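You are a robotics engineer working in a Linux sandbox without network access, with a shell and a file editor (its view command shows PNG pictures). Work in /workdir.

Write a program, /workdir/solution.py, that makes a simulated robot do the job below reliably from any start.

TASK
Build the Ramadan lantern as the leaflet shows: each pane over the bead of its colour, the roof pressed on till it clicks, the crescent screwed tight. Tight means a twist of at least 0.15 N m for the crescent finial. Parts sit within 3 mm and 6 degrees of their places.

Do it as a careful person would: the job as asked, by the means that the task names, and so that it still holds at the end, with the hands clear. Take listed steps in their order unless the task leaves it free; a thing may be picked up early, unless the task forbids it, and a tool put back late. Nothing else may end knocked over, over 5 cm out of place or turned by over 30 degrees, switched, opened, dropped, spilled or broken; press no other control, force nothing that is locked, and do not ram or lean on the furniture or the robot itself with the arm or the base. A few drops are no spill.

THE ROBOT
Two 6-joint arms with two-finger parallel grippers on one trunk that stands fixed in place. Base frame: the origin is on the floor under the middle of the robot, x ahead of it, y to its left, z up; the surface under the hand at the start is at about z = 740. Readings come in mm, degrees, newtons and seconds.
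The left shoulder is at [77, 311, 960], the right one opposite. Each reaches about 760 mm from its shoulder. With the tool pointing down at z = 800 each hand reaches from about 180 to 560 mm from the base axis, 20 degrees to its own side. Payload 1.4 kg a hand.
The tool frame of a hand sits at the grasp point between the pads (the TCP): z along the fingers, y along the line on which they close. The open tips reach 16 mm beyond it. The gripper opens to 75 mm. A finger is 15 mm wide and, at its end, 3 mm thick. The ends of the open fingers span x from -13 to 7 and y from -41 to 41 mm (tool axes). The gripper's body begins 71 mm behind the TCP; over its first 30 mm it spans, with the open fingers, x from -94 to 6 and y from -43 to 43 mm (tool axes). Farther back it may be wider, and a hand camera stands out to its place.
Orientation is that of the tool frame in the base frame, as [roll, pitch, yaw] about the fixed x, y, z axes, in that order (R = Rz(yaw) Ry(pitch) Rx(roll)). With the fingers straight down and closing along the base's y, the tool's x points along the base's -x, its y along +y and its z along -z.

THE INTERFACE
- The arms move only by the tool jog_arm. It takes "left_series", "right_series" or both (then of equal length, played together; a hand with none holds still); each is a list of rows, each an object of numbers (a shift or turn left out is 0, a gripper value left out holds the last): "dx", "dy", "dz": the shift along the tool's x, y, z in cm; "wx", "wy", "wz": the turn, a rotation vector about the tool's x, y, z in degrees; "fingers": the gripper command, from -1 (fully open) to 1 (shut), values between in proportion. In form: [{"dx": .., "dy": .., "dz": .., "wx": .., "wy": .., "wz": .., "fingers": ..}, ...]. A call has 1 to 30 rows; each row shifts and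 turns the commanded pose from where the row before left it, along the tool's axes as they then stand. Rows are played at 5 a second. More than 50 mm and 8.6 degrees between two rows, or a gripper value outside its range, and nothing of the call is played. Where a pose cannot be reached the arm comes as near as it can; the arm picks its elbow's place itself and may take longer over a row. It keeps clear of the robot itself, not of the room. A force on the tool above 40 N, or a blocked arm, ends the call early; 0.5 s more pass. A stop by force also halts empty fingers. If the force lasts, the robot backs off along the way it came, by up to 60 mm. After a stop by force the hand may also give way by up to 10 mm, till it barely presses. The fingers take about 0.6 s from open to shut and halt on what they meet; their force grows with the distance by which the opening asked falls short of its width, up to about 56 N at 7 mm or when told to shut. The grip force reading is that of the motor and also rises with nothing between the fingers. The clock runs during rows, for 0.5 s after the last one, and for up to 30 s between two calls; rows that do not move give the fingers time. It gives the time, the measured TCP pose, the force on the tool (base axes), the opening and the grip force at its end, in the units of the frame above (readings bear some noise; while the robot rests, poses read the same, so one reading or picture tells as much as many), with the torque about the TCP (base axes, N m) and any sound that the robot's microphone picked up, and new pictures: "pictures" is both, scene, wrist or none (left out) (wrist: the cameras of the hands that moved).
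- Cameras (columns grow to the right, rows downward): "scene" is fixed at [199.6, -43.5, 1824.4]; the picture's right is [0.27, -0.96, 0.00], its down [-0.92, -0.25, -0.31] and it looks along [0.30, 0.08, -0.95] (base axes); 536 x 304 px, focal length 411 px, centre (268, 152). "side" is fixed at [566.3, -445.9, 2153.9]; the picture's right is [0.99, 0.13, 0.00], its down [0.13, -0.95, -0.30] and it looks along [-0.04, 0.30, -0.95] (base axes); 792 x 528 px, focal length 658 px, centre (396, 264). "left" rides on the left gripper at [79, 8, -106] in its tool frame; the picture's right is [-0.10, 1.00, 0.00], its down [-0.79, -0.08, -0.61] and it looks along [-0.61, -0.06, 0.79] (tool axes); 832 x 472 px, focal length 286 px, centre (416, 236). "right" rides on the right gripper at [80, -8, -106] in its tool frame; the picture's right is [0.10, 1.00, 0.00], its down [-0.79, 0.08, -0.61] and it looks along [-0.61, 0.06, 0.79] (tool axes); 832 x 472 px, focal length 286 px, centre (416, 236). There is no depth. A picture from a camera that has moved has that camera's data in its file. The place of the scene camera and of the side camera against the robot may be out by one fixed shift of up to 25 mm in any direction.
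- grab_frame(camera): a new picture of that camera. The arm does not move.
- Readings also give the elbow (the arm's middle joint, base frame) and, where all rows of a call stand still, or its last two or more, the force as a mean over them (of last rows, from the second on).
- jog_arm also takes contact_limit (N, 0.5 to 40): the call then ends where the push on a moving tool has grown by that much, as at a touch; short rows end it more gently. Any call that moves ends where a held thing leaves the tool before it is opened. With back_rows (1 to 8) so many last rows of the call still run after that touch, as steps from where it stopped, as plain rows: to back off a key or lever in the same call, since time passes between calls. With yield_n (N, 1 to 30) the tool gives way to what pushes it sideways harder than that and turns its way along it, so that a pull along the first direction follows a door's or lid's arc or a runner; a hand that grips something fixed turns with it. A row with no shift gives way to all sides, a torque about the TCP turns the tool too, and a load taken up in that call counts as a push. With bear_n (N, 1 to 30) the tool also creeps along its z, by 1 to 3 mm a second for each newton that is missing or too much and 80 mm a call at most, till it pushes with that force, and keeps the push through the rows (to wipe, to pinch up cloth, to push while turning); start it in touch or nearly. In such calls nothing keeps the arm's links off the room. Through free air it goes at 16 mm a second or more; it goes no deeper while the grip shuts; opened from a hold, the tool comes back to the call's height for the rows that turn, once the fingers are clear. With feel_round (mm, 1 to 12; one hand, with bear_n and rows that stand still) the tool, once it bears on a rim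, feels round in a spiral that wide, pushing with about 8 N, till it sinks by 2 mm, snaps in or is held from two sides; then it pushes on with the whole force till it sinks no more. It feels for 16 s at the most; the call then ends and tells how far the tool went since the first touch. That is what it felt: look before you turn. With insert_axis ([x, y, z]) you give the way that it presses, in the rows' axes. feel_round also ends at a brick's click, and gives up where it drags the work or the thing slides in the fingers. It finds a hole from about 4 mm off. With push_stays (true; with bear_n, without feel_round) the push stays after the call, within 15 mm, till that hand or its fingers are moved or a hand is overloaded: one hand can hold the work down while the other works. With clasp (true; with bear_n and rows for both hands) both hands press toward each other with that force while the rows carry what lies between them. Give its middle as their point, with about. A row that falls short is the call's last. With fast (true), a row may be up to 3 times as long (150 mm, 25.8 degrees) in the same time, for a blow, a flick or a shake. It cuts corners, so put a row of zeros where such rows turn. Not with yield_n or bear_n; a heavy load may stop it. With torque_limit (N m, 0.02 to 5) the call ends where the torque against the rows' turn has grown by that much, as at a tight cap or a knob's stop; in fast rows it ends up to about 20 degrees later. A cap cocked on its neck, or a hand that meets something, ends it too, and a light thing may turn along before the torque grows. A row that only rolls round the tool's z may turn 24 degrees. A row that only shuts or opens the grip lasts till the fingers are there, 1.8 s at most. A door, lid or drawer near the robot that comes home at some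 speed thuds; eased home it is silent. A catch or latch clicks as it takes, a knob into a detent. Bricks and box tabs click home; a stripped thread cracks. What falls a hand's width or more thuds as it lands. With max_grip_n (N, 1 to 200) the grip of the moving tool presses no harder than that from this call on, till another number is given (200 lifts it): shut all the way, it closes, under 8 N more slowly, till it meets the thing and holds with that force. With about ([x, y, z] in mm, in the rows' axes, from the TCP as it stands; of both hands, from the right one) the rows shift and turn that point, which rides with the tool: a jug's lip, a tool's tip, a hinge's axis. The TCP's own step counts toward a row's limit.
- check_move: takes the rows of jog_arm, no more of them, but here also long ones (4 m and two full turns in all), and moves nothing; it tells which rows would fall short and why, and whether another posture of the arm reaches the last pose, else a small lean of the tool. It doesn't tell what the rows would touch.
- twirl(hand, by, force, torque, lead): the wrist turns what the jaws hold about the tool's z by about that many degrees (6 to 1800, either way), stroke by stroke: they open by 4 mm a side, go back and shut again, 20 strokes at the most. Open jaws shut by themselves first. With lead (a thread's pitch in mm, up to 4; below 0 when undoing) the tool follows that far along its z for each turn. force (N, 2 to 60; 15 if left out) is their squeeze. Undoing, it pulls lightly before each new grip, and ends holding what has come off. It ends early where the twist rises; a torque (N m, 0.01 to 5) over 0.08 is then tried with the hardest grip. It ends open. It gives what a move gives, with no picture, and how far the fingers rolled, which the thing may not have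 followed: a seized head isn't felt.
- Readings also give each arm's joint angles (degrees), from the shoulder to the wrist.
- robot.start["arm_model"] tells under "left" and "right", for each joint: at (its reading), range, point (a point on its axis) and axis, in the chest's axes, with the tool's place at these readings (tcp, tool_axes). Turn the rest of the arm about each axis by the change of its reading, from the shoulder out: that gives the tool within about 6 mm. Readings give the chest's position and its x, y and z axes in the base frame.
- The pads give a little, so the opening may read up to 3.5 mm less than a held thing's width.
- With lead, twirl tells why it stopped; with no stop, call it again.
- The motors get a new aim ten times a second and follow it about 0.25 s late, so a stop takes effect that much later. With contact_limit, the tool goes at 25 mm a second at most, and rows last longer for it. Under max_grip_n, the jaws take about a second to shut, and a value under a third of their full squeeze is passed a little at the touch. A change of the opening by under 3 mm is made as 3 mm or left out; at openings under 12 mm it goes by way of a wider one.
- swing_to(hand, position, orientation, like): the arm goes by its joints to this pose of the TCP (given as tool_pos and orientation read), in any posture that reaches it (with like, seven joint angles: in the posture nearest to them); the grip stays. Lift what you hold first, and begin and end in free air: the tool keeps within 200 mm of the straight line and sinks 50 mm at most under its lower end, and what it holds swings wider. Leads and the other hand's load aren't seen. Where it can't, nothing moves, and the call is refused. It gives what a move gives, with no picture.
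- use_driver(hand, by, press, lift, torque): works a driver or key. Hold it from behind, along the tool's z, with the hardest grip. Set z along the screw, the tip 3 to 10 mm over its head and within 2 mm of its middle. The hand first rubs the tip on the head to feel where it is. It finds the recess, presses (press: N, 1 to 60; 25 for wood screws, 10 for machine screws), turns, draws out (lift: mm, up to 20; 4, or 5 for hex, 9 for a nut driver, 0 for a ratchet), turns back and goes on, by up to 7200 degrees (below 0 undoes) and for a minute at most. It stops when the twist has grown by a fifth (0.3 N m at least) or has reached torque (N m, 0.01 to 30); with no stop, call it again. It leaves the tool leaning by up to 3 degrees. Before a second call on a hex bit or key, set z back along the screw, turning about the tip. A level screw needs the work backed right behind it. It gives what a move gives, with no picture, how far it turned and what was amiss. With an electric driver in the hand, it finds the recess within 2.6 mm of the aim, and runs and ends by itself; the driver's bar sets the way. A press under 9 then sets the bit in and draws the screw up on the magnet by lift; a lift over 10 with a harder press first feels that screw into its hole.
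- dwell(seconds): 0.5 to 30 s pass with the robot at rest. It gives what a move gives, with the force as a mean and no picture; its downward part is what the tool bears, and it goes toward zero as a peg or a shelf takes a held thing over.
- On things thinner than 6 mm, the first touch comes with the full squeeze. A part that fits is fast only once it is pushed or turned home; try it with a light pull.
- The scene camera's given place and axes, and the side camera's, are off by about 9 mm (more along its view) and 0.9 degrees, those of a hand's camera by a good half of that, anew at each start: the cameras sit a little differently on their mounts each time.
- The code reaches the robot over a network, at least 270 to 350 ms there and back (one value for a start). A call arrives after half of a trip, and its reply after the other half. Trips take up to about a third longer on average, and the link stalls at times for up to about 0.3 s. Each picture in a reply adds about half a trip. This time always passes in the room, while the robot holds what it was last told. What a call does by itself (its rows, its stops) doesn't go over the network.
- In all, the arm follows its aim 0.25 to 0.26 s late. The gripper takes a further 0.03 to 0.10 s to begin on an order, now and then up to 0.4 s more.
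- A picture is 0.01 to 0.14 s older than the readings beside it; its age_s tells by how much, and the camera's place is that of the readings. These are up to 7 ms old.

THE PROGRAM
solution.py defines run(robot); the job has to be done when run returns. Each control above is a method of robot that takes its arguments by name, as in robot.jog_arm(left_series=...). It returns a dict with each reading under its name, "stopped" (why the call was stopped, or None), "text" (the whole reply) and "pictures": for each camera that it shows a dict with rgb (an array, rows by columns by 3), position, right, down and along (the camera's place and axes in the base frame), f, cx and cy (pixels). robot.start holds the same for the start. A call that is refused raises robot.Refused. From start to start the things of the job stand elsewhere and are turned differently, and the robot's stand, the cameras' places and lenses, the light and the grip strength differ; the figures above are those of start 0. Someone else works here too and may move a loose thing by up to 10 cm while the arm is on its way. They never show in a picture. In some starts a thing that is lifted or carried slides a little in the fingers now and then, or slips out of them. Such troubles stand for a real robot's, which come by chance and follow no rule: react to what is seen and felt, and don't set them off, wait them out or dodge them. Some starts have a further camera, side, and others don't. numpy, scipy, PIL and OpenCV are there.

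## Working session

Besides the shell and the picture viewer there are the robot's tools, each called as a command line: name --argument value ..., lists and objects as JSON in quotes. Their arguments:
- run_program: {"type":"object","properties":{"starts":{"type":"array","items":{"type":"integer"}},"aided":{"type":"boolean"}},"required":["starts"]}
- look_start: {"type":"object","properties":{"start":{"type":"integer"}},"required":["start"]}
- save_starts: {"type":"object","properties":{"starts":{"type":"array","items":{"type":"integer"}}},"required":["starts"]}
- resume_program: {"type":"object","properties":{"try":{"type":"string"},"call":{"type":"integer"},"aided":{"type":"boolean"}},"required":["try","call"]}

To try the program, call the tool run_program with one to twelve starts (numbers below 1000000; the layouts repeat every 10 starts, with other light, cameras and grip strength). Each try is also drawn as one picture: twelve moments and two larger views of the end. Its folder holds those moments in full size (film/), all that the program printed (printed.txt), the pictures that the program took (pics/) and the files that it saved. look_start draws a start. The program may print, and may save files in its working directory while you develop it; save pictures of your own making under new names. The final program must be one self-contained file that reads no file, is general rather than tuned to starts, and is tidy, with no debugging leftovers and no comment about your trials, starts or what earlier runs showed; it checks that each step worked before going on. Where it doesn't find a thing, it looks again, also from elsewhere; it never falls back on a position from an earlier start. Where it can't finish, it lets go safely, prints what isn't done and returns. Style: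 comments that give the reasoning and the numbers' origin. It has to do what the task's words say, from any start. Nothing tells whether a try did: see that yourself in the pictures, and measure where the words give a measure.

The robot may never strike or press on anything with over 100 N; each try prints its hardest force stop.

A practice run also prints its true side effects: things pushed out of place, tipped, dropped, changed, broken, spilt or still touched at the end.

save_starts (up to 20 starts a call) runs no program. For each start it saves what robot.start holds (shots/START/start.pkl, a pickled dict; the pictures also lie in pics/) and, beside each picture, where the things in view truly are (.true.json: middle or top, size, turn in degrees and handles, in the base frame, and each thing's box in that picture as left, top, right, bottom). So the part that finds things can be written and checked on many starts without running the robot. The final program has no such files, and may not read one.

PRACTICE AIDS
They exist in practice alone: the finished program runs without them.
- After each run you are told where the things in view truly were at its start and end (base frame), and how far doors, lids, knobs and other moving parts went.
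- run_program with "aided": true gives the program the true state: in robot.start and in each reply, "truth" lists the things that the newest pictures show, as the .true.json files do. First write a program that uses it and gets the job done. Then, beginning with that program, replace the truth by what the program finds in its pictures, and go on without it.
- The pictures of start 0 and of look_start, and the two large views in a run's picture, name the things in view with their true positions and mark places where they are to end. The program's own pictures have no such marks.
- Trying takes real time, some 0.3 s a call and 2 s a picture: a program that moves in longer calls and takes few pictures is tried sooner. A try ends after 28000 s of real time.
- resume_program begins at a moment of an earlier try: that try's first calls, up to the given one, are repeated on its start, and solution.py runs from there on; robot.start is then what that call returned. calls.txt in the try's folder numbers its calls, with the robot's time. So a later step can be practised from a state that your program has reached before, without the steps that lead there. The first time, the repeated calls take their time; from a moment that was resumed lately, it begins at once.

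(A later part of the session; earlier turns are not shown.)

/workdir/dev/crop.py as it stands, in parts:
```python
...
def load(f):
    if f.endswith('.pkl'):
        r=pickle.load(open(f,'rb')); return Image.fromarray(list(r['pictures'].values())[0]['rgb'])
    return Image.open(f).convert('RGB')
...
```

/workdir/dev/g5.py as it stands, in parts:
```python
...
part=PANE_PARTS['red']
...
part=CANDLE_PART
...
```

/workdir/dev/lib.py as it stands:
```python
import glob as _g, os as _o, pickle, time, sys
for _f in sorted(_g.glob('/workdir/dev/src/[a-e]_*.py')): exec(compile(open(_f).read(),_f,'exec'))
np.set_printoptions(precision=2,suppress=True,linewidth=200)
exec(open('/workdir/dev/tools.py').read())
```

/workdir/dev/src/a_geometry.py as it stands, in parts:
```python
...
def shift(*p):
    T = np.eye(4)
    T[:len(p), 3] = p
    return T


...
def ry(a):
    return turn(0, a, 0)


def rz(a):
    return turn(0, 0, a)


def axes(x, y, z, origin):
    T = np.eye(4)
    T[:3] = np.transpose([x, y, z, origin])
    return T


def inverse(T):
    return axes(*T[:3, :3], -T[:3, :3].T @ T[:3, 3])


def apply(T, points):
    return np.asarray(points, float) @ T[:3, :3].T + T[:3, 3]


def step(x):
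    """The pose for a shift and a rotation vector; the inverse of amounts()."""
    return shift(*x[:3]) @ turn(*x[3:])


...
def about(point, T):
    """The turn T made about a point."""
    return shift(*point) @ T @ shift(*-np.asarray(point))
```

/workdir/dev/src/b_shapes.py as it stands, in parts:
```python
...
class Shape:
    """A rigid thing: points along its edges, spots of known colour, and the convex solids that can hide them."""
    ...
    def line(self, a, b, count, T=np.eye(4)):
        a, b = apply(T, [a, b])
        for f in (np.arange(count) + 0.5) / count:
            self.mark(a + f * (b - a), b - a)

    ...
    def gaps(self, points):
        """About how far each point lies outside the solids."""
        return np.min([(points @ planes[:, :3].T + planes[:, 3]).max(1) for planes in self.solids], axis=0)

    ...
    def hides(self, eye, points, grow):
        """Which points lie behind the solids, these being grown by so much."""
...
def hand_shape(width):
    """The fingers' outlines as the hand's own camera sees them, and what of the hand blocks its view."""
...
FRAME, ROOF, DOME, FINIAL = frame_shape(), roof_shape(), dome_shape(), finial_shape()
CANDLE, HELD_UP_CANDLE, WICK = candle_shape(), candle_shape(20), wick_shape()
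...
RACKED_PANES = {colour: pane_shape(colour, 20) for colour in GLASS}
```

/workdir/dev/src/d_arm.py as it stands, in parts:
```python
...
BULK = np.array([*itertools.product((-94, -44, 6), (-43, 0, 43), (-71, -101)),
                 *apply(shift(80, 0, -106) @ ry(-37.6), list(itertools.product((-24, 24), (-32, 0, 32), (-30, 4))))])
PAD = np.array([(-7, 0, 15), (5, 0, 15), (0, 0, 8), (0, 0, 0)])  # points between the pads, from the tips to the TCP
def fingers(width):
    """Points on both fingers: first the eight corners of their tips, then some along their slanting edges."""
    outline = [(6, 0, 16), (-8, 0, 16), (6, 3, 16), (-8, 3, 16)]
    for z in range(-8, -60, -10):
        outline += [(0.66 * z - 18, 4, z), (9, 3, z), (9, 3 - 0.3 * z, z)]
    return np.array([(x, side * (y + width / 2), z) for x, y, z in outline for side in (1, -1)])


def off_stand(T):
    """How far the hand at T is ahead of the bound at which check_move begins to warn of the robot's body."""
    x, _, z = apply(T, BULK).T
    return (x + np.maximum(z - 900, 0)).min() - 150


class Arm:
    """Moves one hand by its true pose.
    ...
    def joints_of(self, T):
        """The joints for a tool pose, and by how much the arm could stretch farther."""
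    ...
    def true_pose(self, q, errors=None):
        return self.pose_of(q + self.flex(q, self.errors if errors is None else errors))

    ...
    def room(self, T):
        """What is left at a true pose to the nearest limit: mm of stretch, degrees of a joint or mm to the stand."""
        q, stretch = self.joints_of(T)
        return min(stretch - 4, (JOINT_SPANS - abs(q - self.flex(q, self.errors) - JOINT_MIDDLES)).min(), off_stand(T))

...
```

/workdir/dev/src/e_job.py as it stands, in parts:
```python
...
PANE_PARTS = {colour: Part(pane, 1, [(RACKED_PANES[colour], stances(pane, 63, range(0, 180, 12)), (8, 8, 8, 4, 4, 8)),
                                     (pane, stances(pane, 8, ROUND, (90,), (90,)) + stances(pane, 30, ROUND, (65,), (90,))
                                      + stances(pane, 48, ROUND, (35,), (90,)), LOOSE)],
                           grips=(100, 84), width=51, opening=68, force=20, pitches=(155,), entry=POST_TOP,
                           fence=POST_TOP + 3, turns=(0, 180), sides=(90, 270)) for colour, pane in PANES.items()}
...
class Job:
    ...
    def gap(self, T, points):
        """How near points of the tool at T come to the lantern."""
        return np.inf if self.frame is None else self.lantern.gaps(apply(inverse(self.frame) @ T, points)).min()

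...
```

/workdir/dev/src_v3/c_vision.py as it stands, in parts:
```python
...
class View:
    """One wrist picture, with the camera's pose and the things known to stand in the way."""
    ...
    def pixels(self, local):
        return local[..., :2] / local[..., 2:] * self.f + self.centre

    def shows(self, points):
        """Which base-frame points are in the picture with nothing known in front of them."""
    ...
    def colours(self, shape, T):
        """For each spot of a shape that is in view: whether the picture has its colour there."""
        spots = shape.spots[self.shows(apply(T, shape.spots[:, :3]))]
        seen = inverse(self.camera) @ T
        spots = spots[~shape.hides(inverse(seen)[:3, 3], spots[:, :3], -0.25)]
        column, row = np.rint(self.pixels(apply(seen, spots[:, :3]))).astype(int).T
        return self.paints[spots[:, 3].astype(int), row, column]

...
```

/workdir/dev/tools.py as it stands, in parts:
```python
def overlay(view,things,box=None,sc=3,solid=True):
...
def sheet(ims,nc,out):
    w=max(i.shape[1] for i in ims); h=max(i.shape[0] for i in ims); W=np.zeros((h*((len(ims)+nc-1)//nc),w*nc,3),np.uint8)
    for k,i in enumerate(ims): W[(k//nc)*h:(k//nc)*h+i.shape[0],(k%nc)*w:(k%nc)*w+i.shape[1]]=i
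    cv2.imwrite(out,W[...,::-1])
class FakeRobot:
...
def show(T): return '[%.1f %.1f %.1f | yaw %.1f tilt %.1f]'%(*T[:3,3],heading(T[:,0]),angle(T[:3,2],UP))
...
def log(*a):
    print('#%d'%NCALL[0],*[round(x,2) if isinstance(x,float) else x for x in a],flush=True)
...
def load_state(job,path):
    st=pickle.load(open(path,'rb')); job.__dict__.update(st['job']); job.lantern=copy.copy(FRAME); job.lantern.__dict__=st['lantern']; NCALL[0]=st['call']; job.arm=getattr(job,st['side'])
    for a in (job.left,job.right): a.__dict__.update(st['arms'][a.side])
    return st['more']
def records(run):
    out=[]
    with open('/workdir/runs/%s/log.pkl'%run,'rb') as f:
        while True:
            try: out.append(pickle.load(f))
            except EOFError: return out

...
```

```bash
cd /workdir/dev; cat > h4.py <<'E'
from lib import *
import glob,os
def ratios(p): 
    l=np.log(p.astype(float)+4); return np.array([l[...,0]-l[...,1],(l[...,0]+l[...,1])/2-l[...,2]])
for run in ('028_start134','028_start138'):
  for side in ('left','right'):
    out=[]
    for f in sorted(glob.glob(f'../runs/{run}/v*_{side}.png'))[:150:5]:
        b=cv2.blur(cv2.imread(f)[...,::-1].astype(np.float32),(5,5)); g=b[385:465,340:490].reshape(-1,3)
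        out.append([*np.median(ratios(g),1),np.median(g[:,1])])
    print(run,side); print(np.array(out).T)
E
python h4.py; ls ../runs | tr '\n' ' '
```

```text
028_start134 left
[[-0.27 -0.3  -0.31 -0.32 -0.3  -0.31 -0.28 -0.3  -0.31 -0.3  -0.31 -0.3  -0.31 -0.31 -0.3  -0.31 -0.29 -0.31 -0.31 -0.31 -0.31 -0.31 -0.3  -0.32 -0.32 -0.32 -0.3  -0.3  -0.31 -0.34]
 [-0.16 -0.22 -0.26 -0.22 -0.31 -0.27 -0.14 -0.22 -0.25 -0.21 -0.27 -0.26 -0.23 -0.26 -0.22 -0.26 -0.23 -0.2  -0.22 -0.2  -0.22 -0.27 -0.21 -0.22 -0.2  -0.28 -0.19 -0.23 -0.27 -0.23]
 [26.52 26.84 28.   25.72 44.8  30.12 18.56 29.36 30.6  24.08 31.52 31.4  26.18 30.6  28.16 29.08 25.44 24.12 22.8  25.04 22.64 27.48 27.32 21.16 19.2  25.08 22.72 28.28 27.   21.68]]
028_start134 right
[[ 0.03  0.05  0.05  0.06  0.05  0.04  0.03  0.03  0.05  0.06  0.04  0.05]
 [ 0.05  0.21  0.17  0.16  0.23  0.19  0.13  0.18  0.21  0.19  0.16  0.19]
 [39.32 21.48 22.76 21.48 22.36 19.   23.08 22.36 20.16 17.24 21.4  18.64]]
028_start138 left
[[ 0.01 -0.01  0.01  0.01 -0.    0.01  0.02 -0.01  0.02 -0.02 -0.01 -0.02 -0.04  0.01]
 [ 0.09  0.1   0.15  0.16  0.1   0.15  0.15  0.03  0.16  0.02  0.03  0.01  0.13  0.16]
 [32.92 22.72 19.4  19.84 23.2  21.96 24.   38.96 22.08 46.68 41.4  46.32 23.04 24.56]]
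028_start138 right
[[-0.03 -0.01 -0.04]
 [ 0.04  0.17  0.11]
 [33.32 18.12 13.96]]
002_start3 003_start0 004_start7 006_start27 007_start27 008_start1 008_start4 009_start101 009_start102 009_start103 010_start103 010_start104 011_start104 012_start104 013_start104 014_start104 015_start104 016_start104 017_start104 018_start104 019_start104 020_start104 021_start110 021_start111 021_start112 021_start113 021_start114 021_start115 021_start116 021_start117 021_start118 021_start119 022_start103 022_start104 023_start103 023_start104 024_start110 024_start114 025_start114 026_start114 027_start120 027_start121 027_start122 027_start123 027_start125 027_start127 028_start130 028_start131 028_start133 028_start134 028_start136 028_start137 028_start138 028_start139 
```

```bash
cd /workdir/dev; sed -n 80,120p tools.py; cat > h5.py <<'E'
from lib import *
import glob,os
def ratios(p): 
    l=np.log(p.astype(float)+4); return np.stack([l[...,0]-l[...,1],(l[...,0]+l[...,1])/2-l[...,2],l[...,1]],-1)
data=[]
for run in sorted(os.listdir('../runs')):
    if run[:3] not in('021','027','028','022','024'): continue
    try: R=records(run)
    except Exception as e: continue
    best={}
    for r in R:
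        if r['kind']=='fit' and r.get('tag') and r['name']!='hand' and r['score']>.8 and r['count']>60:
            k=(r['tag'][:2],r['name'])
            if k not in best or r['score']>best[k]['score']: best[k]=r
    cache={}
    for (tag,name),r in best.items():
        f='../runs/%s/v%03d_%s.png'%(run,*tag)
        if not os.path.exists(f): continue
        rgb=cv2.imread(f)[...,::-1].astype(np.float32); b=ratios(cv2.GaussianBlur(rgb,(0,0),1.0)); g=np.median(ratios(cv2.blur(rgb,(5,5))[385:465,340:490]).reshape(-1,3),0)
        shape={s.name:s for s in (FRAME,ROOF,DOME,FINIAL,HELD_UP_CANDLE,*RACKED_PANES.values())}.get(name)
        if shape is None: continue
        if name=='frame' and len(r['shape'])>2 and r['shape'][2]!=len(FRAME.solids): continue
        v=View(dict(rgb=rgb.astype(np.uint8)[:8,:8],f=r['f'],cx=416,cy=236),r['camera']); v.rgb=rgb; v.blockers=[(hand_shape(r['tag'][2]),r['tag'][3])]
        T=r['pose']; spots=shape.spots[v.shows(apply(T,shape.spots[:,:3]))]; seen=inverse(v.camera)@T
        spots=spots[~shape.hides(inverse(seen)[:3,3],spots[:,:3],-.25)]
        if len(spots)<4: continue
        c,rw=np.rint(v.pixels(apply(seen,spots[:,:3]))).astype(int).T
        data.append(dict(run=run,side=tag[1],call=tag[0],name=name,vals=b[rw,c],grip=g,held=(r['caller']!='<genexpr>')))
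pickle.dump(data,open('/tmp/colours.pkl','wb')); print(len(data))
E
time python h5.py
```

```text
def first(run,name): 
    import json
    return tpose([t for t in json.load(open('/workdir/shots/%d/pics/000_scene.true.json'%(run%10)))['things'] if name in t['name'] and 'board' not in t['name']][0])

def view_of(run,r):
    """the View of a logged fit"""
    n,side,width,tool=r['tag']; rgb=cv2.imread('/workdir/runs/%s/v%03d_%s.png'%(run,n,side))[...,::-1].copy()
    v=View(dict(rgb=rgb,f=r['f'],cx=416,cy=236),r['camera']); v.blockers.append((hand_shape(width),tool)); v.tag=r['tag']; return v
def watch_paths():
    j0=Job.__init__; f0=Arm.follow
    def init(job,robot): j0(job,robot); job.left.job=job.right.job=job
    def follow(arm,path,*a,**k):
        job=arm.__dict__.get('job')
        if job is not None and job.frame is not None and len(path)>30 and 'torque_limit' not in k and len(path)<40:
            g=[job.gap(arm.true_pose(q),arm.points()) for q in [arm.q,*path]]
            if min(g)<min(g[0],g[-1],8)-2: log('NEAR',min(g),int(np.argmin(g)),g[0],g[-1])
        return f0(arm,path,*a,**k)
    Job.__init__=init; Arm.follow=follow
922
real	0m36.903s
user	0m34.259s
sys	0m1.101s
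```

```bash
cd /workdir/dev; cat > h6.py <<'E'
import pickle,numpy as np,collections
np.set_printoptions(precision=2,suppress=True,linewidth=200)
D=pickle.load(open('/tmp/colours.pkl','rb'))
G=collections.defaultdict(list)
for d in D: G[d['run'],d['side']].append(d['grip'])
G={k:np.median(v,0) for k,v in G.items()}
for name in sorted({d['name'] for d in D}):
    E=[d for d in D if d['name']==name and not (name=='candle' and '134' in d['run'])]
    V=np.array([np.median(d['vals'],0) for d in E]); P=np.array([d['grip'] for d in E]); Q=np.array([G[d['run'],d['side']] for d in E])
    print(name,len(E),'mean',V.mean(0),'std',V.std(0),'grip',P.mean(0),P.std(0))
    for X,l in((P,'pic'),(Q,'run')):
        print('   ',l,[(np.polyfit(X[:,k],V[:,k],1)[0].round(2),(V[:,k]-np.polyval(np.polyfit(X[:,k],V[:,k],1),X[:,k])).std().round(3),(V[:,k]-X[:,k]).std().round(3)) for k in(0,1)])
    o=np.array(['134' in d['run'] and d['side']=='left' for d in E])
    if o.any(): print('    134',V[o].mean(0)-V[~o].mean(0),P[o].mean(0)-P[~o].mean(0))
E
python h6.py; python - <<'E'
import cv2,numpy as np
im=cv2.imread('/workdir/runs/028_start134/v024_left.png')[...,::-1].astype(float); l=np.log(im+4)
for p in ((424,70),(416,70),(432,70),(424,92),(370,60),(500,50),(220,330)):
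    v=l[p[1]-2:p[1]+3,p[0]-2:p[0]+3].mean((0,1)); print(p,np.round([v[0]-v[1],(v[0]+v[1])/2-v[2],v[1]],2))
E
```

```text
blue pane 71 mean [-0.15 -0.83  3.86] std [0.23 0.22 0.2 ] grip [0.02 0.15 3.23] [0.1  0.11 0.18]
    pic [(np.float64(0.94), np.float64(0.209), np.float64(0.209)), (np.float64(0.81), np.float64(0.202), np.float64(0.203))]
    run [(np.float64(1.16), np.float64(0.2), np.float64(0.2)), (np.float64(1.11), np.float64(0.188), np.float64(0.189))]
    134 [-0.41 -0.49  0.14] [-0.37 -0.41  0.1 ]
candle 114 mean [0.07 0.25 4.84] std [0.04 0.1  0.24] grip [0.04 0.17 3.25] [0.04 0.05 0.17]
    pic [(np.float64(0.59), np.float64(0.035), np.float64(0.038)), (np.float64(0.32), np.float64(0.096), np.float64(0.102))]
    run [(np.float64(0.81), np.float64(0.031), np.float64(0.032)), (np.float64(0.79), np.float64(0.094), np.float64(0.094))]
dome 63 mean [0.68 1.21 3.65] std [0.05 0.14 0.26] grip [0.06 0.22 3.03] [0.03 0.06 0.19]
    pic [(np.float64(1.01), np.float64(0.042), np.float64(0.042)), (np.float64(0.57), np.float64(0.132), np.float64(0.134))]
    run [(np.float64(1.42), np.float64(0.038), np.float64(0.039)), (np.float64(1.4), np.float64(0.123), np.float64(0.124))]
finial 97 mean [0.34 1.2  3.86] std [0.08 0.22 0.32] grip [0.04 0.18 2.93] [0.05 0.06 0.33]
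    pic [(np.float64(0.2), np.float64(0.079), np.float64(0.088)), (np.float64(0.04), np.float64(0.218), np.float64(0.227))]
    run [(np.float64(1.1), np.float64(0.073), np.float64(0.073)), (np.float64(-0.81), np.float64(0.216), np.float64(0.228))]
frame 185 mean [0.14 0.9  4.23] std [0.08 0.15 0.2 ] grip [0.03 0.18 3.12] [0.09 0.11 0.23]
    pic [(np.float64(0.77), np.float64(0.05), np.float64(0.054)), (np.float64(0.73), np.float64(0.126), np.float64(0.129))]
    run [(np.float64(0.81), np.float64(0.047), np.float64(0.05)), (np.float64(0.9), np.float64(0.116), np.float64(0.117))]
    134 [-0.28 -0.34  0.05] [-0.35 -0.42  0.21]
green pane 147 mean [-0.76  0.39  4.36] std [0.47 0.4  0.18] grip [-0.02  0.11  3.28] [0.14 0.16 0.18]
    pic [(np.float64(1.36), np.float64(0.436), np.float64(0.439)), (np.float64(0.53), np.float64(0.39), np.float64(0.398))]
    run [(np.float64(1.48), np.float64(0.431), np.float64(0.436)), (np.float64(0.69), np.float64(0.385), np.float64(0.388))]
    134 [-0.5  -0.28  0.28] [-0.35 -0.42  0.15]
red pane 153 mean [1.22 1.06 3.54] std [0.24 0.24 0.26] grip [-0.    0.13  3.28] [0.11 0.12 0.14]
    pic [(np.float64(0.62), np.float64(0.232), np.float64(0.235)), (np.float64(0.35), np.float64(0.231), np.float64(0.245))]
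    run [(np.float64(0.55), np.float64(0.234), np.float64(0.239)), (np.float64(0.45), np.float64(0.228), np.float64(0.239))]
    134 [-0.13 -0.15 -0.01] [-0.34 -0.4   0.13]
roof 89 mean [0.27 1.04 4.29] std [0.04 0.12 0.17] grip [0.04 0.2  3.01] [0.04 0.06 0.17]
    pic [(np.float64(0.11), np.float64(0.035), np.float64(0.048)), (np.float64(0.02), np.float64(0.117), np.float64(0.129))]
    run [(np.float64(0.87), np.float64(0.029), np.float64(0.029)), (np.float64(0.24), np.float64(0.116), np.float64(0.12))]
(424, 70) [-0.23 -0.13  5.18]
(416, 70) [-0.23 -0.14  5.22]
(432, 70) [-0.2  -0.03  4.99]
(424, 92) [-0.23 -0.19  5.41]
(370, 60) [-0.06  0.19  5.01]
(500, 50) [0.06 0.49 4.46]
(220, 330) [-0.25 -0.23  5.33]
```

```bash
cd /workdir/runs; for s in 138 136 139; do echo "=== $s"; grep -v -E "held|follow|errors|lantern|enter|sunk|wick" 028_start$s/out.txt | cut -c1-150 | grep -v -E "^  |Traceback" | awk 'f||/DROP/{f=1;print}' | head -75; done
```

```text
=== 138
#40 DROP candle 2 [395.1 146.5 960.5 | yaw 179.6 tilt 162.5]
#41 TEXT heard: thud
candle: dropped on purpose; trying again
#44 spot candle 0.88 76 [393.0 148.9 755.6 | yaw -0.0 tilt 0.8]
#45 spot candle 0.9 76 [393.0 150.0 753.9 | yaw 0.0 tilt 0.8]
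#45 plan 68.66 160.0 [-7.7   0.42  1.8   1.36 -6.17  5.14]
#46 spot candle 0.96 76 [394.5 149.0 752.3 | yaw 0.0 tilt 0.5]
#46 plan 68.32 160.0 [ 0.19 -0.47 -0.07  1.47 -0.07  3.37]
#47 spot candle 0.79 76 [393.8 148.8 751.5 | yaw 0.0 tilt 1.0]
#47 plan 68.23 160.0 [-1.03 -1.08  0.36  1.49  0.48  4.29]
#56 grip 0.11 19.2 [-0.41 -0.34  0.24]
#57 turn 19.86 0
#76 down 1.61 [ 0.27  0.11  1.61  0.81  1.39 -0.21]
#79 inspect 0.9 62 (0.75, array([-0.16,  0.06,  0.4 , -0.1 , -0.15,  0.  ]))
#79 took 135.02 14.92 187.7
#79 STATE 1
#79 ===== red pane
#80 spot red pane 0.92 100 [481.8 187.5 745.4 | yaw 93.4 tilt 0.3]
#81 spot red pane 0.91 100 [479.1 187.4 748.2 | yaw 94.2 tilt 2.7]
#81 plan 62.08 155.0 [ -9.76  -1.81   2.3   -7.41  -9.17 -17.74]
#82 spot red pane 0.87 100 [482.1 187.5 747.8 | yaw 93.1 tilt 1.7]
#82 plan 61.92 155.0 [-1.22  1.11  0.56  1.2  -0.34  0.74]
#83 spot red pane 0.83 100 [481.5 189.1 748.9 | yaw 95.1 tilt 1.8]
#83 plan 61.87 155.0 [ 0.83 -0.63 -0.37 -0.86  0.1  -1.63]
#91 grip 0.7 51.6 [ 1.13 -1.91  0.24]
#92 turn 11.93 0
#93 DROP red pane 2 [376.3 58.3 986.1 | yaw -175.5 tilt 159.2]
#94 TEXT heard: thud
red pane: dropped on purpose; trying again
#97 spot red pane 0.92 84 [322.2 190.5 747.0 | yaw 31.0 tilt 77.5]
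#98 spot red pane 0.95 128 [324.9 185.1 743.5 | yaw 34.7 tilt 87.0]
#98 plan 43.04 115.0 [-89.88 -29.88  20.51  -7.54  32.79  27.38]
#99 spot red pane 0.65 128 [323.4 185.1 745.1 | yaw 34.0 tilt 85.8]
#99 plan 45.95 115.0 [ 1.7  -3.65  0.28 -2.59 -0.67 -0.53]
#100 spot red pane 0.67 128 [323.1 183.6 744.5 | yaw 33.8 tilt 86.2]
#100 plan 40.05 110.0 [ 3.44 -5.29  0.37 -0.66 -2.73  0.45]
#101 spot red pane 0.69 128 [323.4 183.4 745.5 | yaw 33.8 tilt 87.8]
#101 plan 39.83 115.0 [18.24 -6.    3.54  1.36  8.7   0.98]
#102 spot red pane 0.67 128 [323.0 184.6 745.7 | yaw 33.6 tilt 87.9]
#102 plan 33.32 120.0 [12.96 -5.17  3.42 -0.1   9.76  1.18]
red pane: a pose is out of reach; trying again
#104 spot red pane 0.96 128 [325.3 184.5 743.5 | yaw 34.5 tilt 86.9]
#105 spot red pane 0.96 128 [325.1 184.5 743.7 | yaw 34.5 tilt 87.1]
#105 plan 42.61 115.0 [-83.65 -27.51  19.06  -7.38  32.93  27.42]
#106 spot red pane 0.65 128 [323.3 185.2 745.0 | yaw 34.1 tilt 86.8]
#106 plan 39.52 110.0 [ 1.82 -3.06  0.42 -2.91 -4.9  -0.88]
#107 spot red pane 0.68 128 [323.6 184.0 744.5 | yaw 33.8 tilt 86.2]
#107 plan 40.52 110.0 [ 5.37 -5.17  0.56  0.87  1.76  1.17]
#108 spot red pane 0.67 128 [323.6 184.0 744.6 | yaw 33.8 tilt 86.7]
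#108 plan 40.16 110.0 [ 5.58 -4.98  0.66  0.08  3.16  0.51]
#109 spot red pane 0.67 128 [323.6 184.0 744.9 | yaw 33.8 tilt 87.2]
#109 plan 39.85 110.0 [ 4.62 -4.98  0.5  -0.12  2.86  0.58]
#110 spot red pane 0.66 128 [323.7 183.3 747.2 | yaw 33.4 tilt 89.9]
red pane: it lies out of reach; trying again
#112 spot red pane 0.96 128 [325.4 184.2 743.4 | yaw 34.4 tilt 87.1]
#113 spot red pane 0.95 128 [324.7 184.5 743.6 | yaw 34.5 tilt 87.0]
#113 plan 42.84 115.0 [-84.63 -25.93  18.28  -7.64  32.25  27.19]
#114 STOP stopped in row 10 (left hand): the force on the tool passed its limit at 40 N (the readings are from after the stop); the commanded pose is 
red pane: stopped in row 10 (left hand): the force on the tool passed its limit at 40 N (the readings are from after the stop); the commanded pose is 
#115 TEXT stops so far: 1, the hardest at 40 N
#116 TEXT stops so far: 1, the hardest at 40 N
#116 spot red pane 0.95 128 [325.0 183.9 743.4 | yaw 34.4 tilt 87.0]
#117 TEXT stops so far: 1, the hardest at 40 N
#117 spot red pane 0.96 128 [324.7 183.3 743.4 | yaw 34.2 tilt 87.1]
#117 plan 42.3 115.0 [-104.66  -27.03   23.73   -7.27   33.04   27.53]
#118 STOP stopped in row 10 (left hand): the force on the tool passed its limit at 40 N (the readings are from after the stop); the commanded pose is 
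red pane: stopped in row 10 (left hand): the force on the tool passed its limit at 40 N (the readings are from after the stop); the commanded pose is 
#119 TEXT stops so far: 2, the hardest at 40 N
#120 TEXT stops so far: 2, the hardest at 40 N
#120 spot red pane 0.95 128 [325.6 184.8 743.3 | yaw 34.4 tilt 86.9]
#121 TEXT stops so far: 2, the hardest at 40 N
#121 spot red pane 0.96 128 [324.9 184.7 743.6 | yaw 34.5 tilt 87.1]
#121 plan 42.71 115.0 [-83.01 -27.04  19.34  -8.12  33.12  27.39]
#122 TEXT stops so far: 2, the hardest at 40 N
#122 spot red pane 0.65 128 [323.4 185.4 744.7 | yaw 34.3 tilt 81.9]
=== 136
#37 DROP candle 2 [371.6 248.5 962.4 | yaw -178.5 tilt 163.1]
#38 TEXT heard: thud
candle: dropped on purpose; trying again
#41 spot candle 0.93 89 [362.3 250.8 762.0 | yaw 25.8 tilt 106.7]
#42 spot candle 0.91 89 [363.0 249.5 760.3 | yaw 54.7 tilt 109.9]
#42 plan -22.06 70.0 [-8.87 -8.02  2.01 -0.92 13.02 -9.91]
#43 spot candle 0.84 87 [363.5 249.9 759.6 | yaw 175.1 tilt 94.1]
#43 plan -20.58 85.0 [3.49 1.08 0.   0.15 0.94 1.64]
#44 spot candle 0.75 87 [281.1 251.8 752.4 | yaw -69.8 tilt 87.5]
#44 plan -11.89 115.0 [-72.56  -1.46  -1.14   0.19  21.64   0.45]
#45 STOP stopped in row 10 (left hand): the force on the tool passed its limit at 40 N (the readings are from after the stop); the commanded pose is n
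candle: stopped in row 10 (left hand): the force on the tool passed its limit at 40 N (the readings are from after the stop); the commanded pose is no
#46 TEXT stops so far: 1, the hardest at 40 N
#47 TEXT stops so far: 1, the hardest at 40 N
#47 spot candle 0.94 90 [363.5 250.4 759.1 | yaw 24.3 tilt 103.7]
#48 TEXT stops so far: 1, the hardest at 40 N
#48 spot candle 0.92 88 [361.6 250.8 764.4 | yaw 173.7 tilt 101.1]
#48 plan -21.79 75.0 [-4.68 -4.27  1.11 -0.7  17.28 -9.65]
#49 TEXT stops so far: 1, the hardest at 40 N
#49 spot candle 0.92 88 [360.9 250.1 762.7 | yaw -145.7 tilt 100.5]
#49 plan -21.92 75.0 [ 3.19 -0.88  0.2   0.39  0.77  0.43]
#50 TEXT stops so far: 1, the hardest at 40 N
#50 spot candle 0.84 88 [362.2 248.7 759.9 | yaw -179.2 tilt 94.2]
#50 plan -20.87 85.0 [ 1.77 -0.59  0.14  0.17 -3.71  0.06]
#51 TEXT stops so far: 1, the hardest at 40 N
#52 TEXT stops so far: 1, the hardest at 40 N
#53 TEXT stops so far: 1, the hardest at 40 N
#54 TEXT stops so far: 1, the hardest at 40 N
#55 TEXT stops so far: 1, the hardest at 40 N
#56 TEXT stops so far: 1, the hardest at 40 N
#56 grip 0.07 19.2 [ 1.24 -0.5   7.19]
#57 TEXT stops so far: 1, the hardest at 40 N
#57 turn -54.52 0
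#58 TEXT stops so far: 1, the hardest at 40 N
TypeError: can't multiply sequence by non-int of type 'numpy.bool'
=== 139
#36 DROP candle 2 [373.8 186.3 963.1 | yaw 170.6 tilt 162.6]
#37 TEXT heard: thud
candle: dropped on purpose; trying again
#40 spot candle 0.95 79 [357.7 178.8 758.4 | yaw 88.3 tilt 95.6]
#41 spot candle 0.96 77 [357.0 176.0 756.8 | yaw 105.7 tilt 96.6]
#41 plan -18.56 105.0 [-27.8  -38.97   6.48 -18.78  11.65 101.07]
#42 STOP stopped in row 21 (left hand): the force on the tool passed its limit at 40 N (the readings are from after the stop); the commanded pose is n
candle: stopped in row 21 (left hand): the force on the tool passed its limit at 40 N (the readings are from after the stop); the commanded pose is no
#43 TEXT stops so far: 1, the hardest at 40 N
#44 TEXT stops so far: 1, the hardest at 40 N
#44 spot candle 0.95 77 [359.4 178.0 755.3 | yaw 102.8 tilt 94.0]
#45 TEXT stops so far: 1, the hardest at 40 N
#45 spot candle 0.95 77 [358.8 177.5 755.8 | yaw -80.5 tilt 94.3]
#45 plan -18.58 105.0 [-24.25 -37.21   5.69 -16.4    9.64 102.3 ]
#46 STOP stopped in row 21 (left hand): the force on the tool passed its limit at 40 N (the readings are from after the stop); the commanded pose is n
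candle: stopped in row 21 (left hand): the force on the tool passed its limit at 40 N (the readings are from after the stop); the commanded pose is no
#47 TEXT stops so far: 2, the hardest at 40 N
#48 TEXT stops so far: 2, the hardest at 40 N
#48 spot candle 0.94 80 [357.1 179.3 758.9 | yaw 86.5 tilt 96.2]
#49 TEXT stops so far: 2, the hardest at 40 N
#49 spot candle 0.94 78 [356.6 176.7 757.7 | yaw 67.7 tilt 98.6]
#49 plan -21.99 75.0 [-29.78 -30.46   6.8    6.44  -8.36 101.65]
#50 TEXT stops so far: 2, the hardest at 40 N
#50 spot candle 0.9 88 [359.1 174.3 748.2 | yaw -50.7 tilt 88.6]
#50 plan -19.48 90.0 [-0.67 -1.34 -0.28 -0.12  3.94  2.05]
#51 TEXT stops so far: 2, the hardest at 40 N
#51 spot candle 0.91 88 [358.8 173.2 748.1 | yaw -49.1 tilt 88.6]
#51 plan -19.07 90.0 [-1.62  1.77  0.5  -0.64  0.04  0.64]
#52 TEXT stops so far: 2, the hardest at 40 N
#53 TEXT stops so far: 2, the hardest at 40 N
#54 TEXT stops so far: 2, the hardest at 40 N
#55 TEXT stops so far: 2, the hardest at 40 N
#56 TEXT stops so far: 2, the hardest at 40 N
#57 TEXT stops so far: 2, the hardest at 40 N
#58 TEXT stops so far: 2, the hardest at 40 N
#59 TEXT stops so far: 2, the hardest at 40 N
#60 TEXT stops so far: 2, the hardest at 40 N
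#61 TEXT stops so far: 2, the hardest at 40 N
#62 TEXT stops so far: 2, the hardest at 40 N
#63 TEXT stops so far: 2, the hardest at 40 N
#64 TEXT stops so far: 2, the hardest at 40 N
#65 TEXT stops so far: 2, the hardest at 40 N
#65 grip -0.54 18.9 [-0.49  1.79 11.69]
#66 TEXT stops so far: 2, the hardest at 40 N
#66 turn -6.92 0
#67 TEXT stops so far: 2, the hardest at 40 N
TypeError: can't multiply sequence by non-int of type 'numpy.bool'
```

```bash
cd /workdir/dev; cat > h7.py <<'E'
from lib import *
for run,c in (('028_start139',42),('028_start136',45),('028_start138',114)):
    R=records(run); calls={r['call']:r for r in R if r['kind']=='call'}
    r=calls[c]; rep=r['rep']; a=Arm(FakeRobot(rep),'left'); a0=Arm(FakeRobot(calls[c-1]['rep']),'left')
    err=[p for p in R if p['kind']=='play' and p['call']<c and p['side']=='left'][-1]['errors']; a.errors=a0.errors=err
    print(run,rep['stopped'][:400]); print(' rows',len(r['args']['left_series']),'from',a0.q,show(a0.tool)); print(' to',a.q,show(a.tool),rep['left_ft_force'],'elbow',rep['left_elbow'])
    T=a0.reading
    for k,row in enumerate(r['args']['left_series']):
        T=T@step([10*row['dx'],10*row['dy'],10*row['dz'],row['wx'],row['wy'],row['wz']]); q=a.joints_of(T)[0]; TT=a.true_pose(q); B=apply(TT,BULK)
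        if k%2==0 or k==9: print('   ',k+1,q,TT[:3,3],'stand %.0f'%off_stand(TT),'lowest',B[B[:,2].argmin()])
    print([ (t['name'],t['centre']) for t in calls[c+2]['rep'].get('truth',[]) if 'frame' in t['name']])
E
python h7.py; ls ../runs/028_start139/film
```

```text
028_start139 stopped in row 21 (left hand): the force on the tool passed its limit at 40 N (the readings are from after the stop); the commanded pose is now the measured one
 rows 22 from [-29.73  -0.63 120.07  46.96  -0.13   0.56] [295.3 165.2 911.5 | yaw 150.3 tilt 167.2]
 to [-59.04  11.77 132.79  27.37  25.89  72.8 ] [298.2 118.6 847.9 | yaw 53.4 tilt 153.3] [0.3, 0.9, 0.4] elbow [98.1, 237.0, 1219.1]
    1 [-30.72  -0.41 119.73  48.01   0.92   2.39] [292.82 166.47 911.91] stand 107 lowest [179.79 198.56 977.66]
    3 [-35.02   0.65 118.35  48.96   4.12  10.51] [293.53 160.43 914.18] stand 117 lowest [245.42 137.72 978.19]
    5 [-39.14   1.54 117.52  49.6    7.27  18.78] [294.21 154.42 916.13] stand 131 lowest [240.28 137.03 977.08]
    7 [-43.07   2.28 117.29  49.84  10.37  27.2 ] [294.89 148.41 917.42] stand 149 lowest [236.57 137.46 975.77]
    9 [-46.78   2.83 118.58  48.99  13.41  35.81] [293.97 144.01 914.17] stand 154 lowest [248.7   41.29 970.07]
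    10 [-48.55   3.02 118.94  48.8   14.91  40.21] [294.32 141.05 914.51] stand 153 lowest [238.3   41.09 965.46]
    11 [-50.23   3.14 119.45  48.5   16.4   44.68] [294.68 138.17 914.75] stand 139 lowest [228.35  42.19 960.74]
    13 [-53.41   3.28 120.82  47.6   19.37  53.81] [295.35 132.22 914.82] stand 111 lowest [210.17  47.62 951.04]
    15 [-56.26   2.19 122.78  46.12  22.3   63.32] [296.52 125.76 918.55] stand 91 lowest [195.23  56.97 945.66]
    17 [-58.81   2.03 125.21  44.09  25.21  73.19] [297.08 119.79 916.7 ] stand 69 lowest [183.72  69.56 935.48]
    19 [-58.88  11.32 133.35  27.68  25.22  73.22] [295.72 121.48 846.64] stand 20 lowest [182.46  71.13 865.67]
    21 [-58.91  19.04 136.62  16.67  25.23  73.19] [295.12 122.2  803.88] stand 19 lowest [181.86  71.84 822.91]
[('lantern frame', [316.0, 9.0, 804.0])]
028_start136 stopped in row 10 (left hand): the force on the tool passed its limit at 40 N (the readings are from after the stop); the commanded pose is now the measured one
 rows 11 from [-10.18  20.09 130.69  27.53  -0.91 -10.28] [287.1 252.6 782.7 | yaw 178.8 tilt 179.1]
 to [-7.82 43.24 84.98 69.14 -3.02 -7.36] [361.1 248.2 835.6 | yaw 178.7 tilt 159.9] [2.6, -0.8, 2.5] elbow [259.0, 273.0, 1152.0]
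    1 [-10.2   16.4  128.96  31.7   -0.64 -10.37] [293.03 252.21 803.81] stand 42 lowest [285.73 208.91 874.51]
    3 [-10.25   7.14 121.98  47.97  -0.64 -10.42] [291.21 252.27 871.36] stand 102 lowest [283.91 208.97 942.06]
    5 [ -8.84  14.6  105.34  62.63  -1.71  -8.82] [317.32 252.21 907.83] stand 183 lowest [416.41 207.04 970.  ]
    7 [-7.23 34.02 85.93 72.   -3.35 -6.68] [361.65 250.8  885.32] stand 236 lowest [471.63 291.8  929.47]
    9 [-7.72 46.23 84.5  67.2  -2.59 -7.34] [364.11 249.57 817.15] stand 187 lowest [475.92 203.26 850.03]
    10 [-7.73 48.29 83.81 66.83 -2.56 -7.36] [364.1  249.61 807.11] stand 180 lowest [476.45 203.21 837.93]
    11 [-7.73 48.29 83.81 66.83 -2.56 -7.36] [364.1  249.61 807.11] stand 180 lowest [476.45 203.21 837.93]
[('lantern frame', [310.0, 12.0, 804.0])]
028_start138 stopped in row 10 (left hand): the force on the tool passed its limit at 40 N (the readings are from after the stop); the commanded pose is now the measured one
 rows 11 from [-28.42   5.54 117.35  46.99   1.82   0.48] [318.7 160.3 896.3 | yaw 151.9 tilt 167.8]
 to [-38.87  54.68  63.43  79.37  13.25  14.38] [381.6 97.0 834.1 | yaw 127.1 tilt 160.9] [1.9, -1.1, 0.0] elbow [242.8, 152.1, 1113.0]
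    1 [-29.53   6.72 115.16  49.76   2.92   0.52] [316.98 158.5  899.89] stand 122 lowest [279.03 128.86 967.77]
    3 [-34.44  18.42 100.52  57.82   8.13   5.14] [342.75 133.01 902.55] stand 164 lowest [301.79 100.4  967.24]
    5 [-38.33  30.07  84.66  66.93  13.07  10.53] [367.77 108.23 904.25] stand 205 lowest [390.28  -0.21 963.08]
    7 [-39.11  43.31  72.75  73.98  14.07  13.64] [379.31  99.14 871.54] stand 211 lowest [400.08 -16.39 915.65]
    9 [-38.58  60.4   60.36  80.91  12.7   14.4 ] [377.93 100.47 808.24] stand 182 lowest [405.26 -18.89 835.29]
    10 [-38.5   63.37  57.64  82.41  12.5   14.52] [377.71 100.67 798.66] stand 177 lowest [405.81 -19.08 823.05]
    11 [-38.5   63.37  57.64  82.41  12.5   14.52] [377.71 100.67 798.66] stand 177 lowest [405.81 -19.08 823.05]
[('lantern frame', [299.0, 1.0, 804.0])]
00_0s.png
01_16s.png
02_34s.png
03_49s.png
04_63s.png
05_82s.png
06_93s.png
07_114s.png
08_127s.png
09_149s.png
10_177s.png
11_188s.png
```

```bash
cd /workdir/dev; cat > h8.py <<'E'
from lib import *
import os
ims=[]
H=Shape('h',0)
def boxlines(xs,ys,zs,T=np.eye(4)):
    for x in xs:
        for y in ys: H.line([x,y,zs[0]],[x,y,zs[1]],12,T)
        for z in zs: H.line([x,ys[0],z],[x,ys[1],z],12,T)
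    for y in ys:
        for z in zs: H.line([xs[0],y,z],[xs[1],y,z],12,T)
boxlines((-94,6),(-43,43),(-71,-101)); boxlines((-24,24),(-32,32),(-30,4),shift(80,0,-106)@ry(-37.6))
H.line([-44.5,0,-101],[-44.5,0,-166],12); H.line([0,37,16],[0,37,-70],12); H.line([0,-37,16],[0,-37,-70],12)
for s in (134,204,201,207,209,213,215,218,222,226,231,236):
    rep=pickle.load(open(f'../shots/{s}/start.pkl','rb')); p=rep['pictures']['scene']
    cam=axes(p['right'],p['down'],p['along'],p['position']); v=View(p,cam)
    for side in ('left','right'):
        a=Arm(FakeRobot(rep),side); c=v.pixels(apply(inverse(cam),apply(a.tool,[0,0,-80])))
        if not(50<c[0]<486 and 50<c[1]<254): continue
        b=(int(c[0]-50),int(c[1]-50),int(c[0]+50),int(c[1]+50))
        ims.append(overlay(v,[(H,a.tool)],box=b,sc=3,solid=False))
sheet(ims[:18],6,'../pics/m.png')
E
python h8.py
```

```text
(no output)
```

View /workdir/pics/m.png

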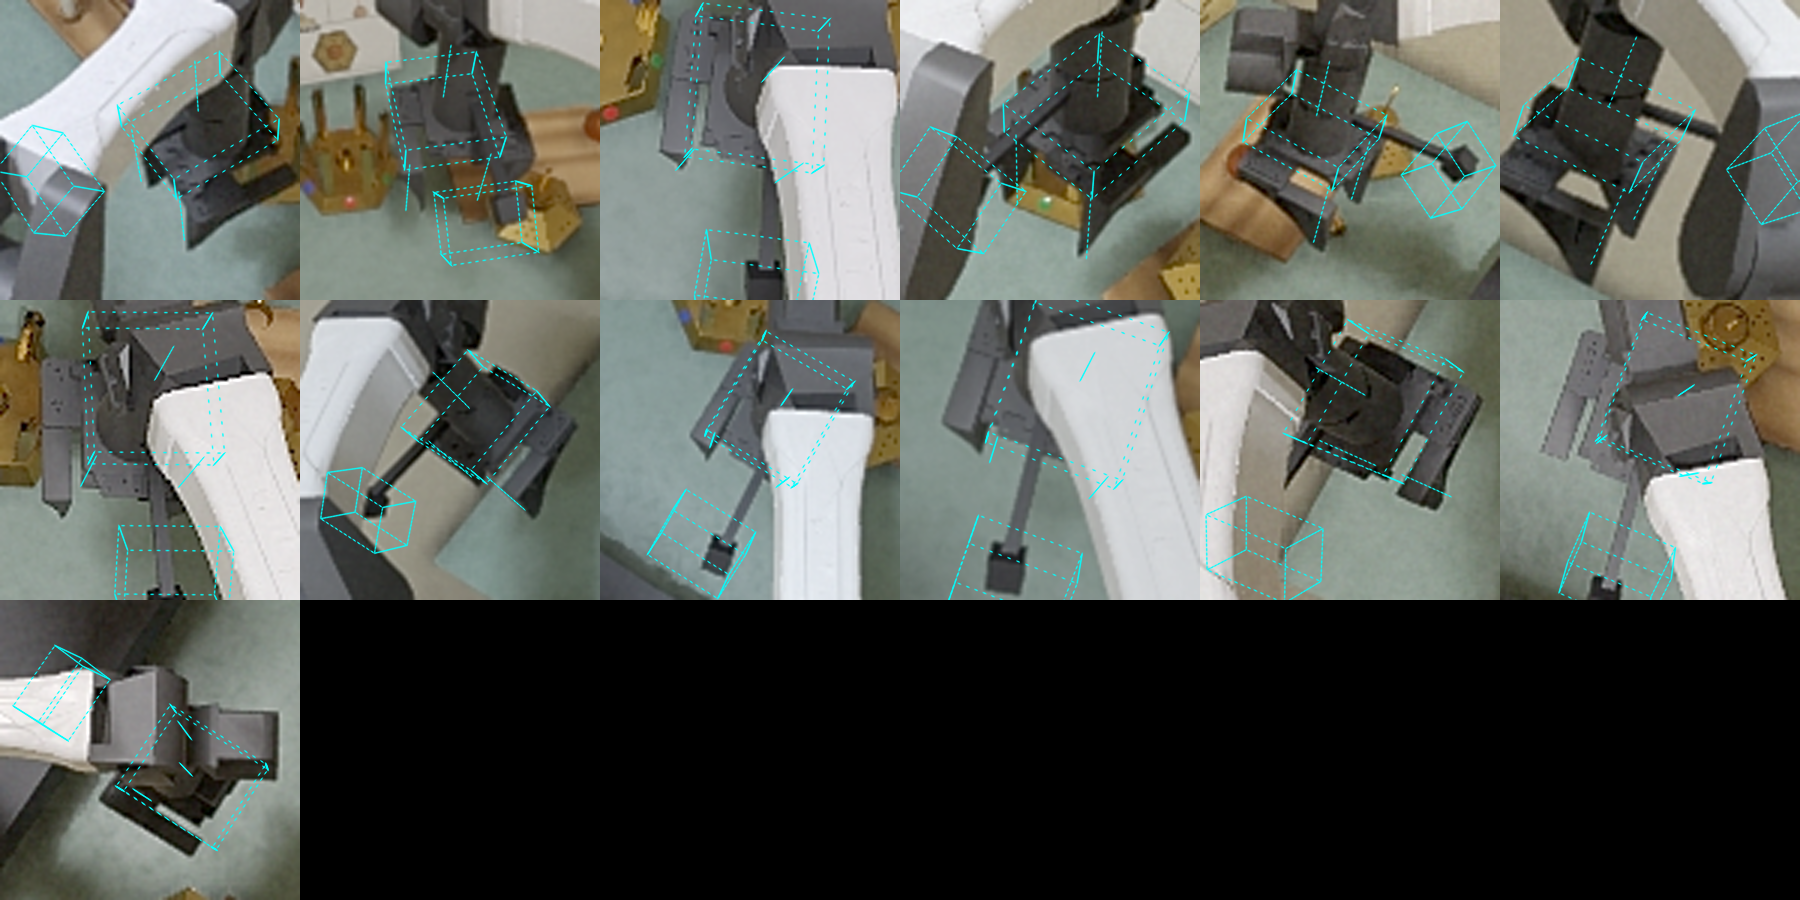

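```bash
cd /workdir/dev; cat g5.py; cat > h9.py <<'E'
from lib import *
import collections
R=records('028_start134'); calls={r['call']:r for r in R if r['kind']=='call'}
job=Job(FakeRobot(calls[272]['rep'])); st=load_state(job,'../runs/028_start134/state_3.pkl'); print(show(job.frame),[show(job.frame@s) for s in st['seats']])
F=[r for r in R if r['kind']=='fit' and r['call']==272 and r['name']=='green pane']; f=max(F,key=lambda r:r['score']); pose=f['pose']; part=PANE_PARTS['green']; arm=job.arm
for pose in (pose,pose@about(part.shape.middle,ry(180))):
  print(pose.round(2)); floor = apply(pose, part.shape.marks[:, 0])[:, 2].min(); hand = np.r_[BULK, fingers(part.opening)]
  for grip, side, pitch in itertools.product(part.grips, part.sides, range(50, 311, 10)):
    grasp = shift(0, 0, grip) @ rz(side) @ ry(pitch); T = pose @ grasp
    if T[2,2]>-.6: continue
    back = max(0, (floor + 1.5 - apply(T, fingers(part.opening))[:, 2].min()) / -T[2, 2])
    low, drawn = T @ shift(0, 0, -back), grasp @ shift(0, 0, -back)
    if grip==100: print(grip,side,pitch,'bulk %.0f room %.0f pad %.1f self %.1f gap %.0f'%(apply(low,BULK)[:,2].min()-floor,arm.room(low),part.shape.gaps(apply(drawn, PAD)).min(),part.shape.gaps(apply(drawn, np.r_[BULK, fingers(part.width)[8:]])).min(),job.gap(low,hand)),arm.joints_of(low)[0])
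E
python h9.py
```

```text
from lib import *
log=lambda *a:None
R=records('027_start120'); rep=[r for r in R if r['kind']=='call'][-1]['rep']
job=Job(FakeRobot(rep)); job.frame=shift(312,10,TABLE)@rz(38); job.arm=job.left
part=PANE_PARTS['red']
for xy in ((480,330),(400,200),(560,420)):
  for tilt in (0,35,65,90):
    row=[]; t=time.time()
    for yaw in (-90,-45,0,45,90):
        pose=shift(*xy,TABLE+2)@rz(yaw+heading(np.array([*xy,0])-job.left.base))@ry(tilt)@rz(90)
        m,g=job.plan(part,pose,rz(240)@shift(0,52,FLOOR),{}); row.append((round(m) if g is not None else None, g is not None and (round(angle(g[:3,2],UP)),round(g[2,3]))))
    print(xy,tilt,row,round(time.time()-t,1))
part=CANDLE_PART
for yaw in range(0,360,45):
    t=time.time(); pose=shift(430,250,TABLE+10)@rz(yaw)@ry(90); m,g=job.plan(part,pose,shift(0,0,FLOOR),{}); print(yaw,m,g is not None and angle(g[:3,2],UP),time.time()-t)
[322.5 16.1 740.0 | yaw -19.4 tilt 0.0] ['[305.2 -33.0 764.0 | yaw 160.6 tilt 0.0]', '[339.8 65.1 764.0 | yaw -19.4 tilt 0.0]']
[[ -0.1    0.03   0.99 423.77]
 [  0.93  -0.35   0.1  215.29]
 [  0.35   0.94   0.01 744.87]
 [  0.     0.     0.     1.  ]]
100 90 220 bulk 2 room -125 pad 10.8 self 31.0 gap 134 [-11.33  91.79  13.76 126.99  -0.62 153.49]
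100 90 230 bulk 24 room -89 pad 8.1 self 26.0 gap 124 [-12.8   89.65  13.76 120.23   2.82 152.68]
100 90 240 bulk 46 room -51 pad 6.2 self 21.2 gap 114 [-14.29  87.87  13.76 113.21   6.51 152.24]
100 90 250 bulk 67 room -32 pad 4.8 self 23.2 gap 104 [-15.8   86.54  13.76 105.79  10.41 152.24]
100 90 260 bulk 80 room -32 pad 3.8 self 24.8 gap 95 [-17.28  65.19  56.01  76.11  14.48 152.79]
100 90 270 bulk 80 room -34 pad 2.8 self 25.8 gap 78 [-18.69  54.93  77.17  56.3   18.65 154.01]
100 90 280 bulk 65 room -35 pad 3.0 self 22.8 gap 59 [-20.1   47.88  93.24  38.12  22.8  155.94]
100 90 290 bulk 48 room -38 pad 3.1 self 19.1 gap 46 [-21.37  43.36 106.85  19.44  26.78 158.82]
100 90 300 bulk 29 room -42 pad 3.2 self 15.0 gap 59 [-22.41  41.6  118.51  -0.66  30.35 162.83]
100 90 310 bulk 9 room -48 pad 3.3 self 10.4 gap 58 [-23.14  43.26 128.07 -22.87  33.19 168.07]
100 270 50 bulk 22 room 56 pad 3.2 self 18.3 gap 53 [-20.83  41.67 109.62  -4.07  31.96  -9.61]
100 270 60 bulk 44 room 61 pad 3.2 self 21.1 gap 53 [-19.36  46.08  95.64  16.11  29.24 -13.89]
100 270 70 bulk 65 room 53 pad 3.1 self 23.3 gap 42 [-17.81  53.24  79.14  35.54  26.09 -17.28]
100 270 80 bulk 80 room 32 pad 3.0 self 24.9 gap 51 [-16.25  63.69  58.15  55.79  22.69 -19.88]
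100 270 90 bulk 81 room -7 pad 2.8 self 25.8 gap 55 [-14.69  86.37  13.76  86.9   19.19 -21.8 ]
100 270 100 bulk 66 room -47 pad 4.9 self 25.8 gap 79 [-13.24  87.74  13.76  94.77  15.65 -23.21]
100 270 110 bulk 49 room -85 pad 7.0 self 30.0 gap 99 [-11.82  89.55  13.76 102.06  12.14 -24.1 ]
100 270 120 bulk 31 room -120 pad 8.5 self 30.9 gap 110 [-10.43  91.72  13.76 108.94   8.7  -24.56]
100 270 130 bulk 11 room -151 pad 10.7 self 31.0 gap 122 [ -9.1   94.15  13.76 115.54   5.37 -24.63]
100 270 140 bulk -9 room -180 pad 12.2 self 30.1 gap 137 [ -7.82  96.79  13.76 121.96   2.17 -24.37]
[[  0.1    0.03  -0.99 525.23]
 [ -0.93  -0.35  -0.1  225.67]
 [ -0.35   0.94  -0.01 745.63]
 [  0.     0.     0.     1.  ]]
100 90 230 bulk 22 room 33 pad 8.9 self 26.8 gap 40 [-28.8   30.16 131.66  -9.97  36.02 -17.9 ]
100 90 240 bulk 44 room 45 pad 6.8 self 21.9 gap 39 [-26.26  32.93 120.36   8.34  31.64 -21.41]
100 90 250 bulk 65 room 57 pad 5.2 self 24.1 gap 30 [-23.8   38.01 108.16  24.7   27.19 -23.87]
100 90 260 bulk 80 room 48 pad 3.9 self 25.7 gap 24 [-21.44  44.83  94.97  40.    22.81 -25.51]
100 90 270 bulk 81 room 33 pad 3.6 self 26.6 gap 31 [-19.21  53.22  80.38  54.97  18.58 -26.53]
100 90 280 bulk 66 room 17 pad 3.6 self 23.4 gap 38 [-17.2   63.39  62.89  71.02  14.51 -27.13]
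100 90 290 bulk 49 room -3 pad 3.7 self 19.8 gap 48 [-15.29  78.13  37.07  90.81  10.63 -27.3 ]
100 90 300 bulk 31 room -27 pad 3.8 self 15.6 gap 41 [-13.49  92.04  13.76 108.96   6.96 -27.1 ]
100 90 310 bulk 11 room -58 pad 3.8 self 11.0 gap 74 [-11.8   94.84  13.76 115.     3.51 -26.6 ]
100 270 50 bulk 24 room -29 pad 3.8 self 18.9 gap 63 [-16.55  80.86  31.63 111.22   0.23 149.96]
100 270 60 bulk 46 room -28 pad 3.8 self 21.7 gap 39 [-18.6   64.48  60.92  89.76   4.03 148.69]
100 270 70 bulk 67 room -27 pad 3.7 self 24.0 gap 36 [-20.75  54.11  79.    73.7    8.2  147.75]
100 270 80 bulk 80 room -27 pad 3.6 self 25.6 gap 47 [-22.97  46.05  93.8   58.77  12.73 147.22]
100 270 90 bulk 80 room -27 pad 3.6 self 26.6 gap 37 [-25.21  39.79 106.76  43.95  17.58 147.24]
100 270 100 bulk 65 room -27 pad 5.8 self 26.0 gap 30 [-27.58  35.06 118.33  28.99  22.69 147.84]
100 270 110 bulk 48 room -29 pad 7.3 self 30.5 gap 39 [-29.9   32.42 128.93  12.69  27.99 149.3 ]
100 270 120 bulk 29 room -31 pad 9.1 self 31.9 gap 31 [-32.09  32.6  138.48  -5.89  33.3  151.97]
100 270 130 bulk 9 room -36 pad 11.5 self 31.9 gap 36 [-34.02  36.79 146.61 -27.99  38.34 156.23]
```

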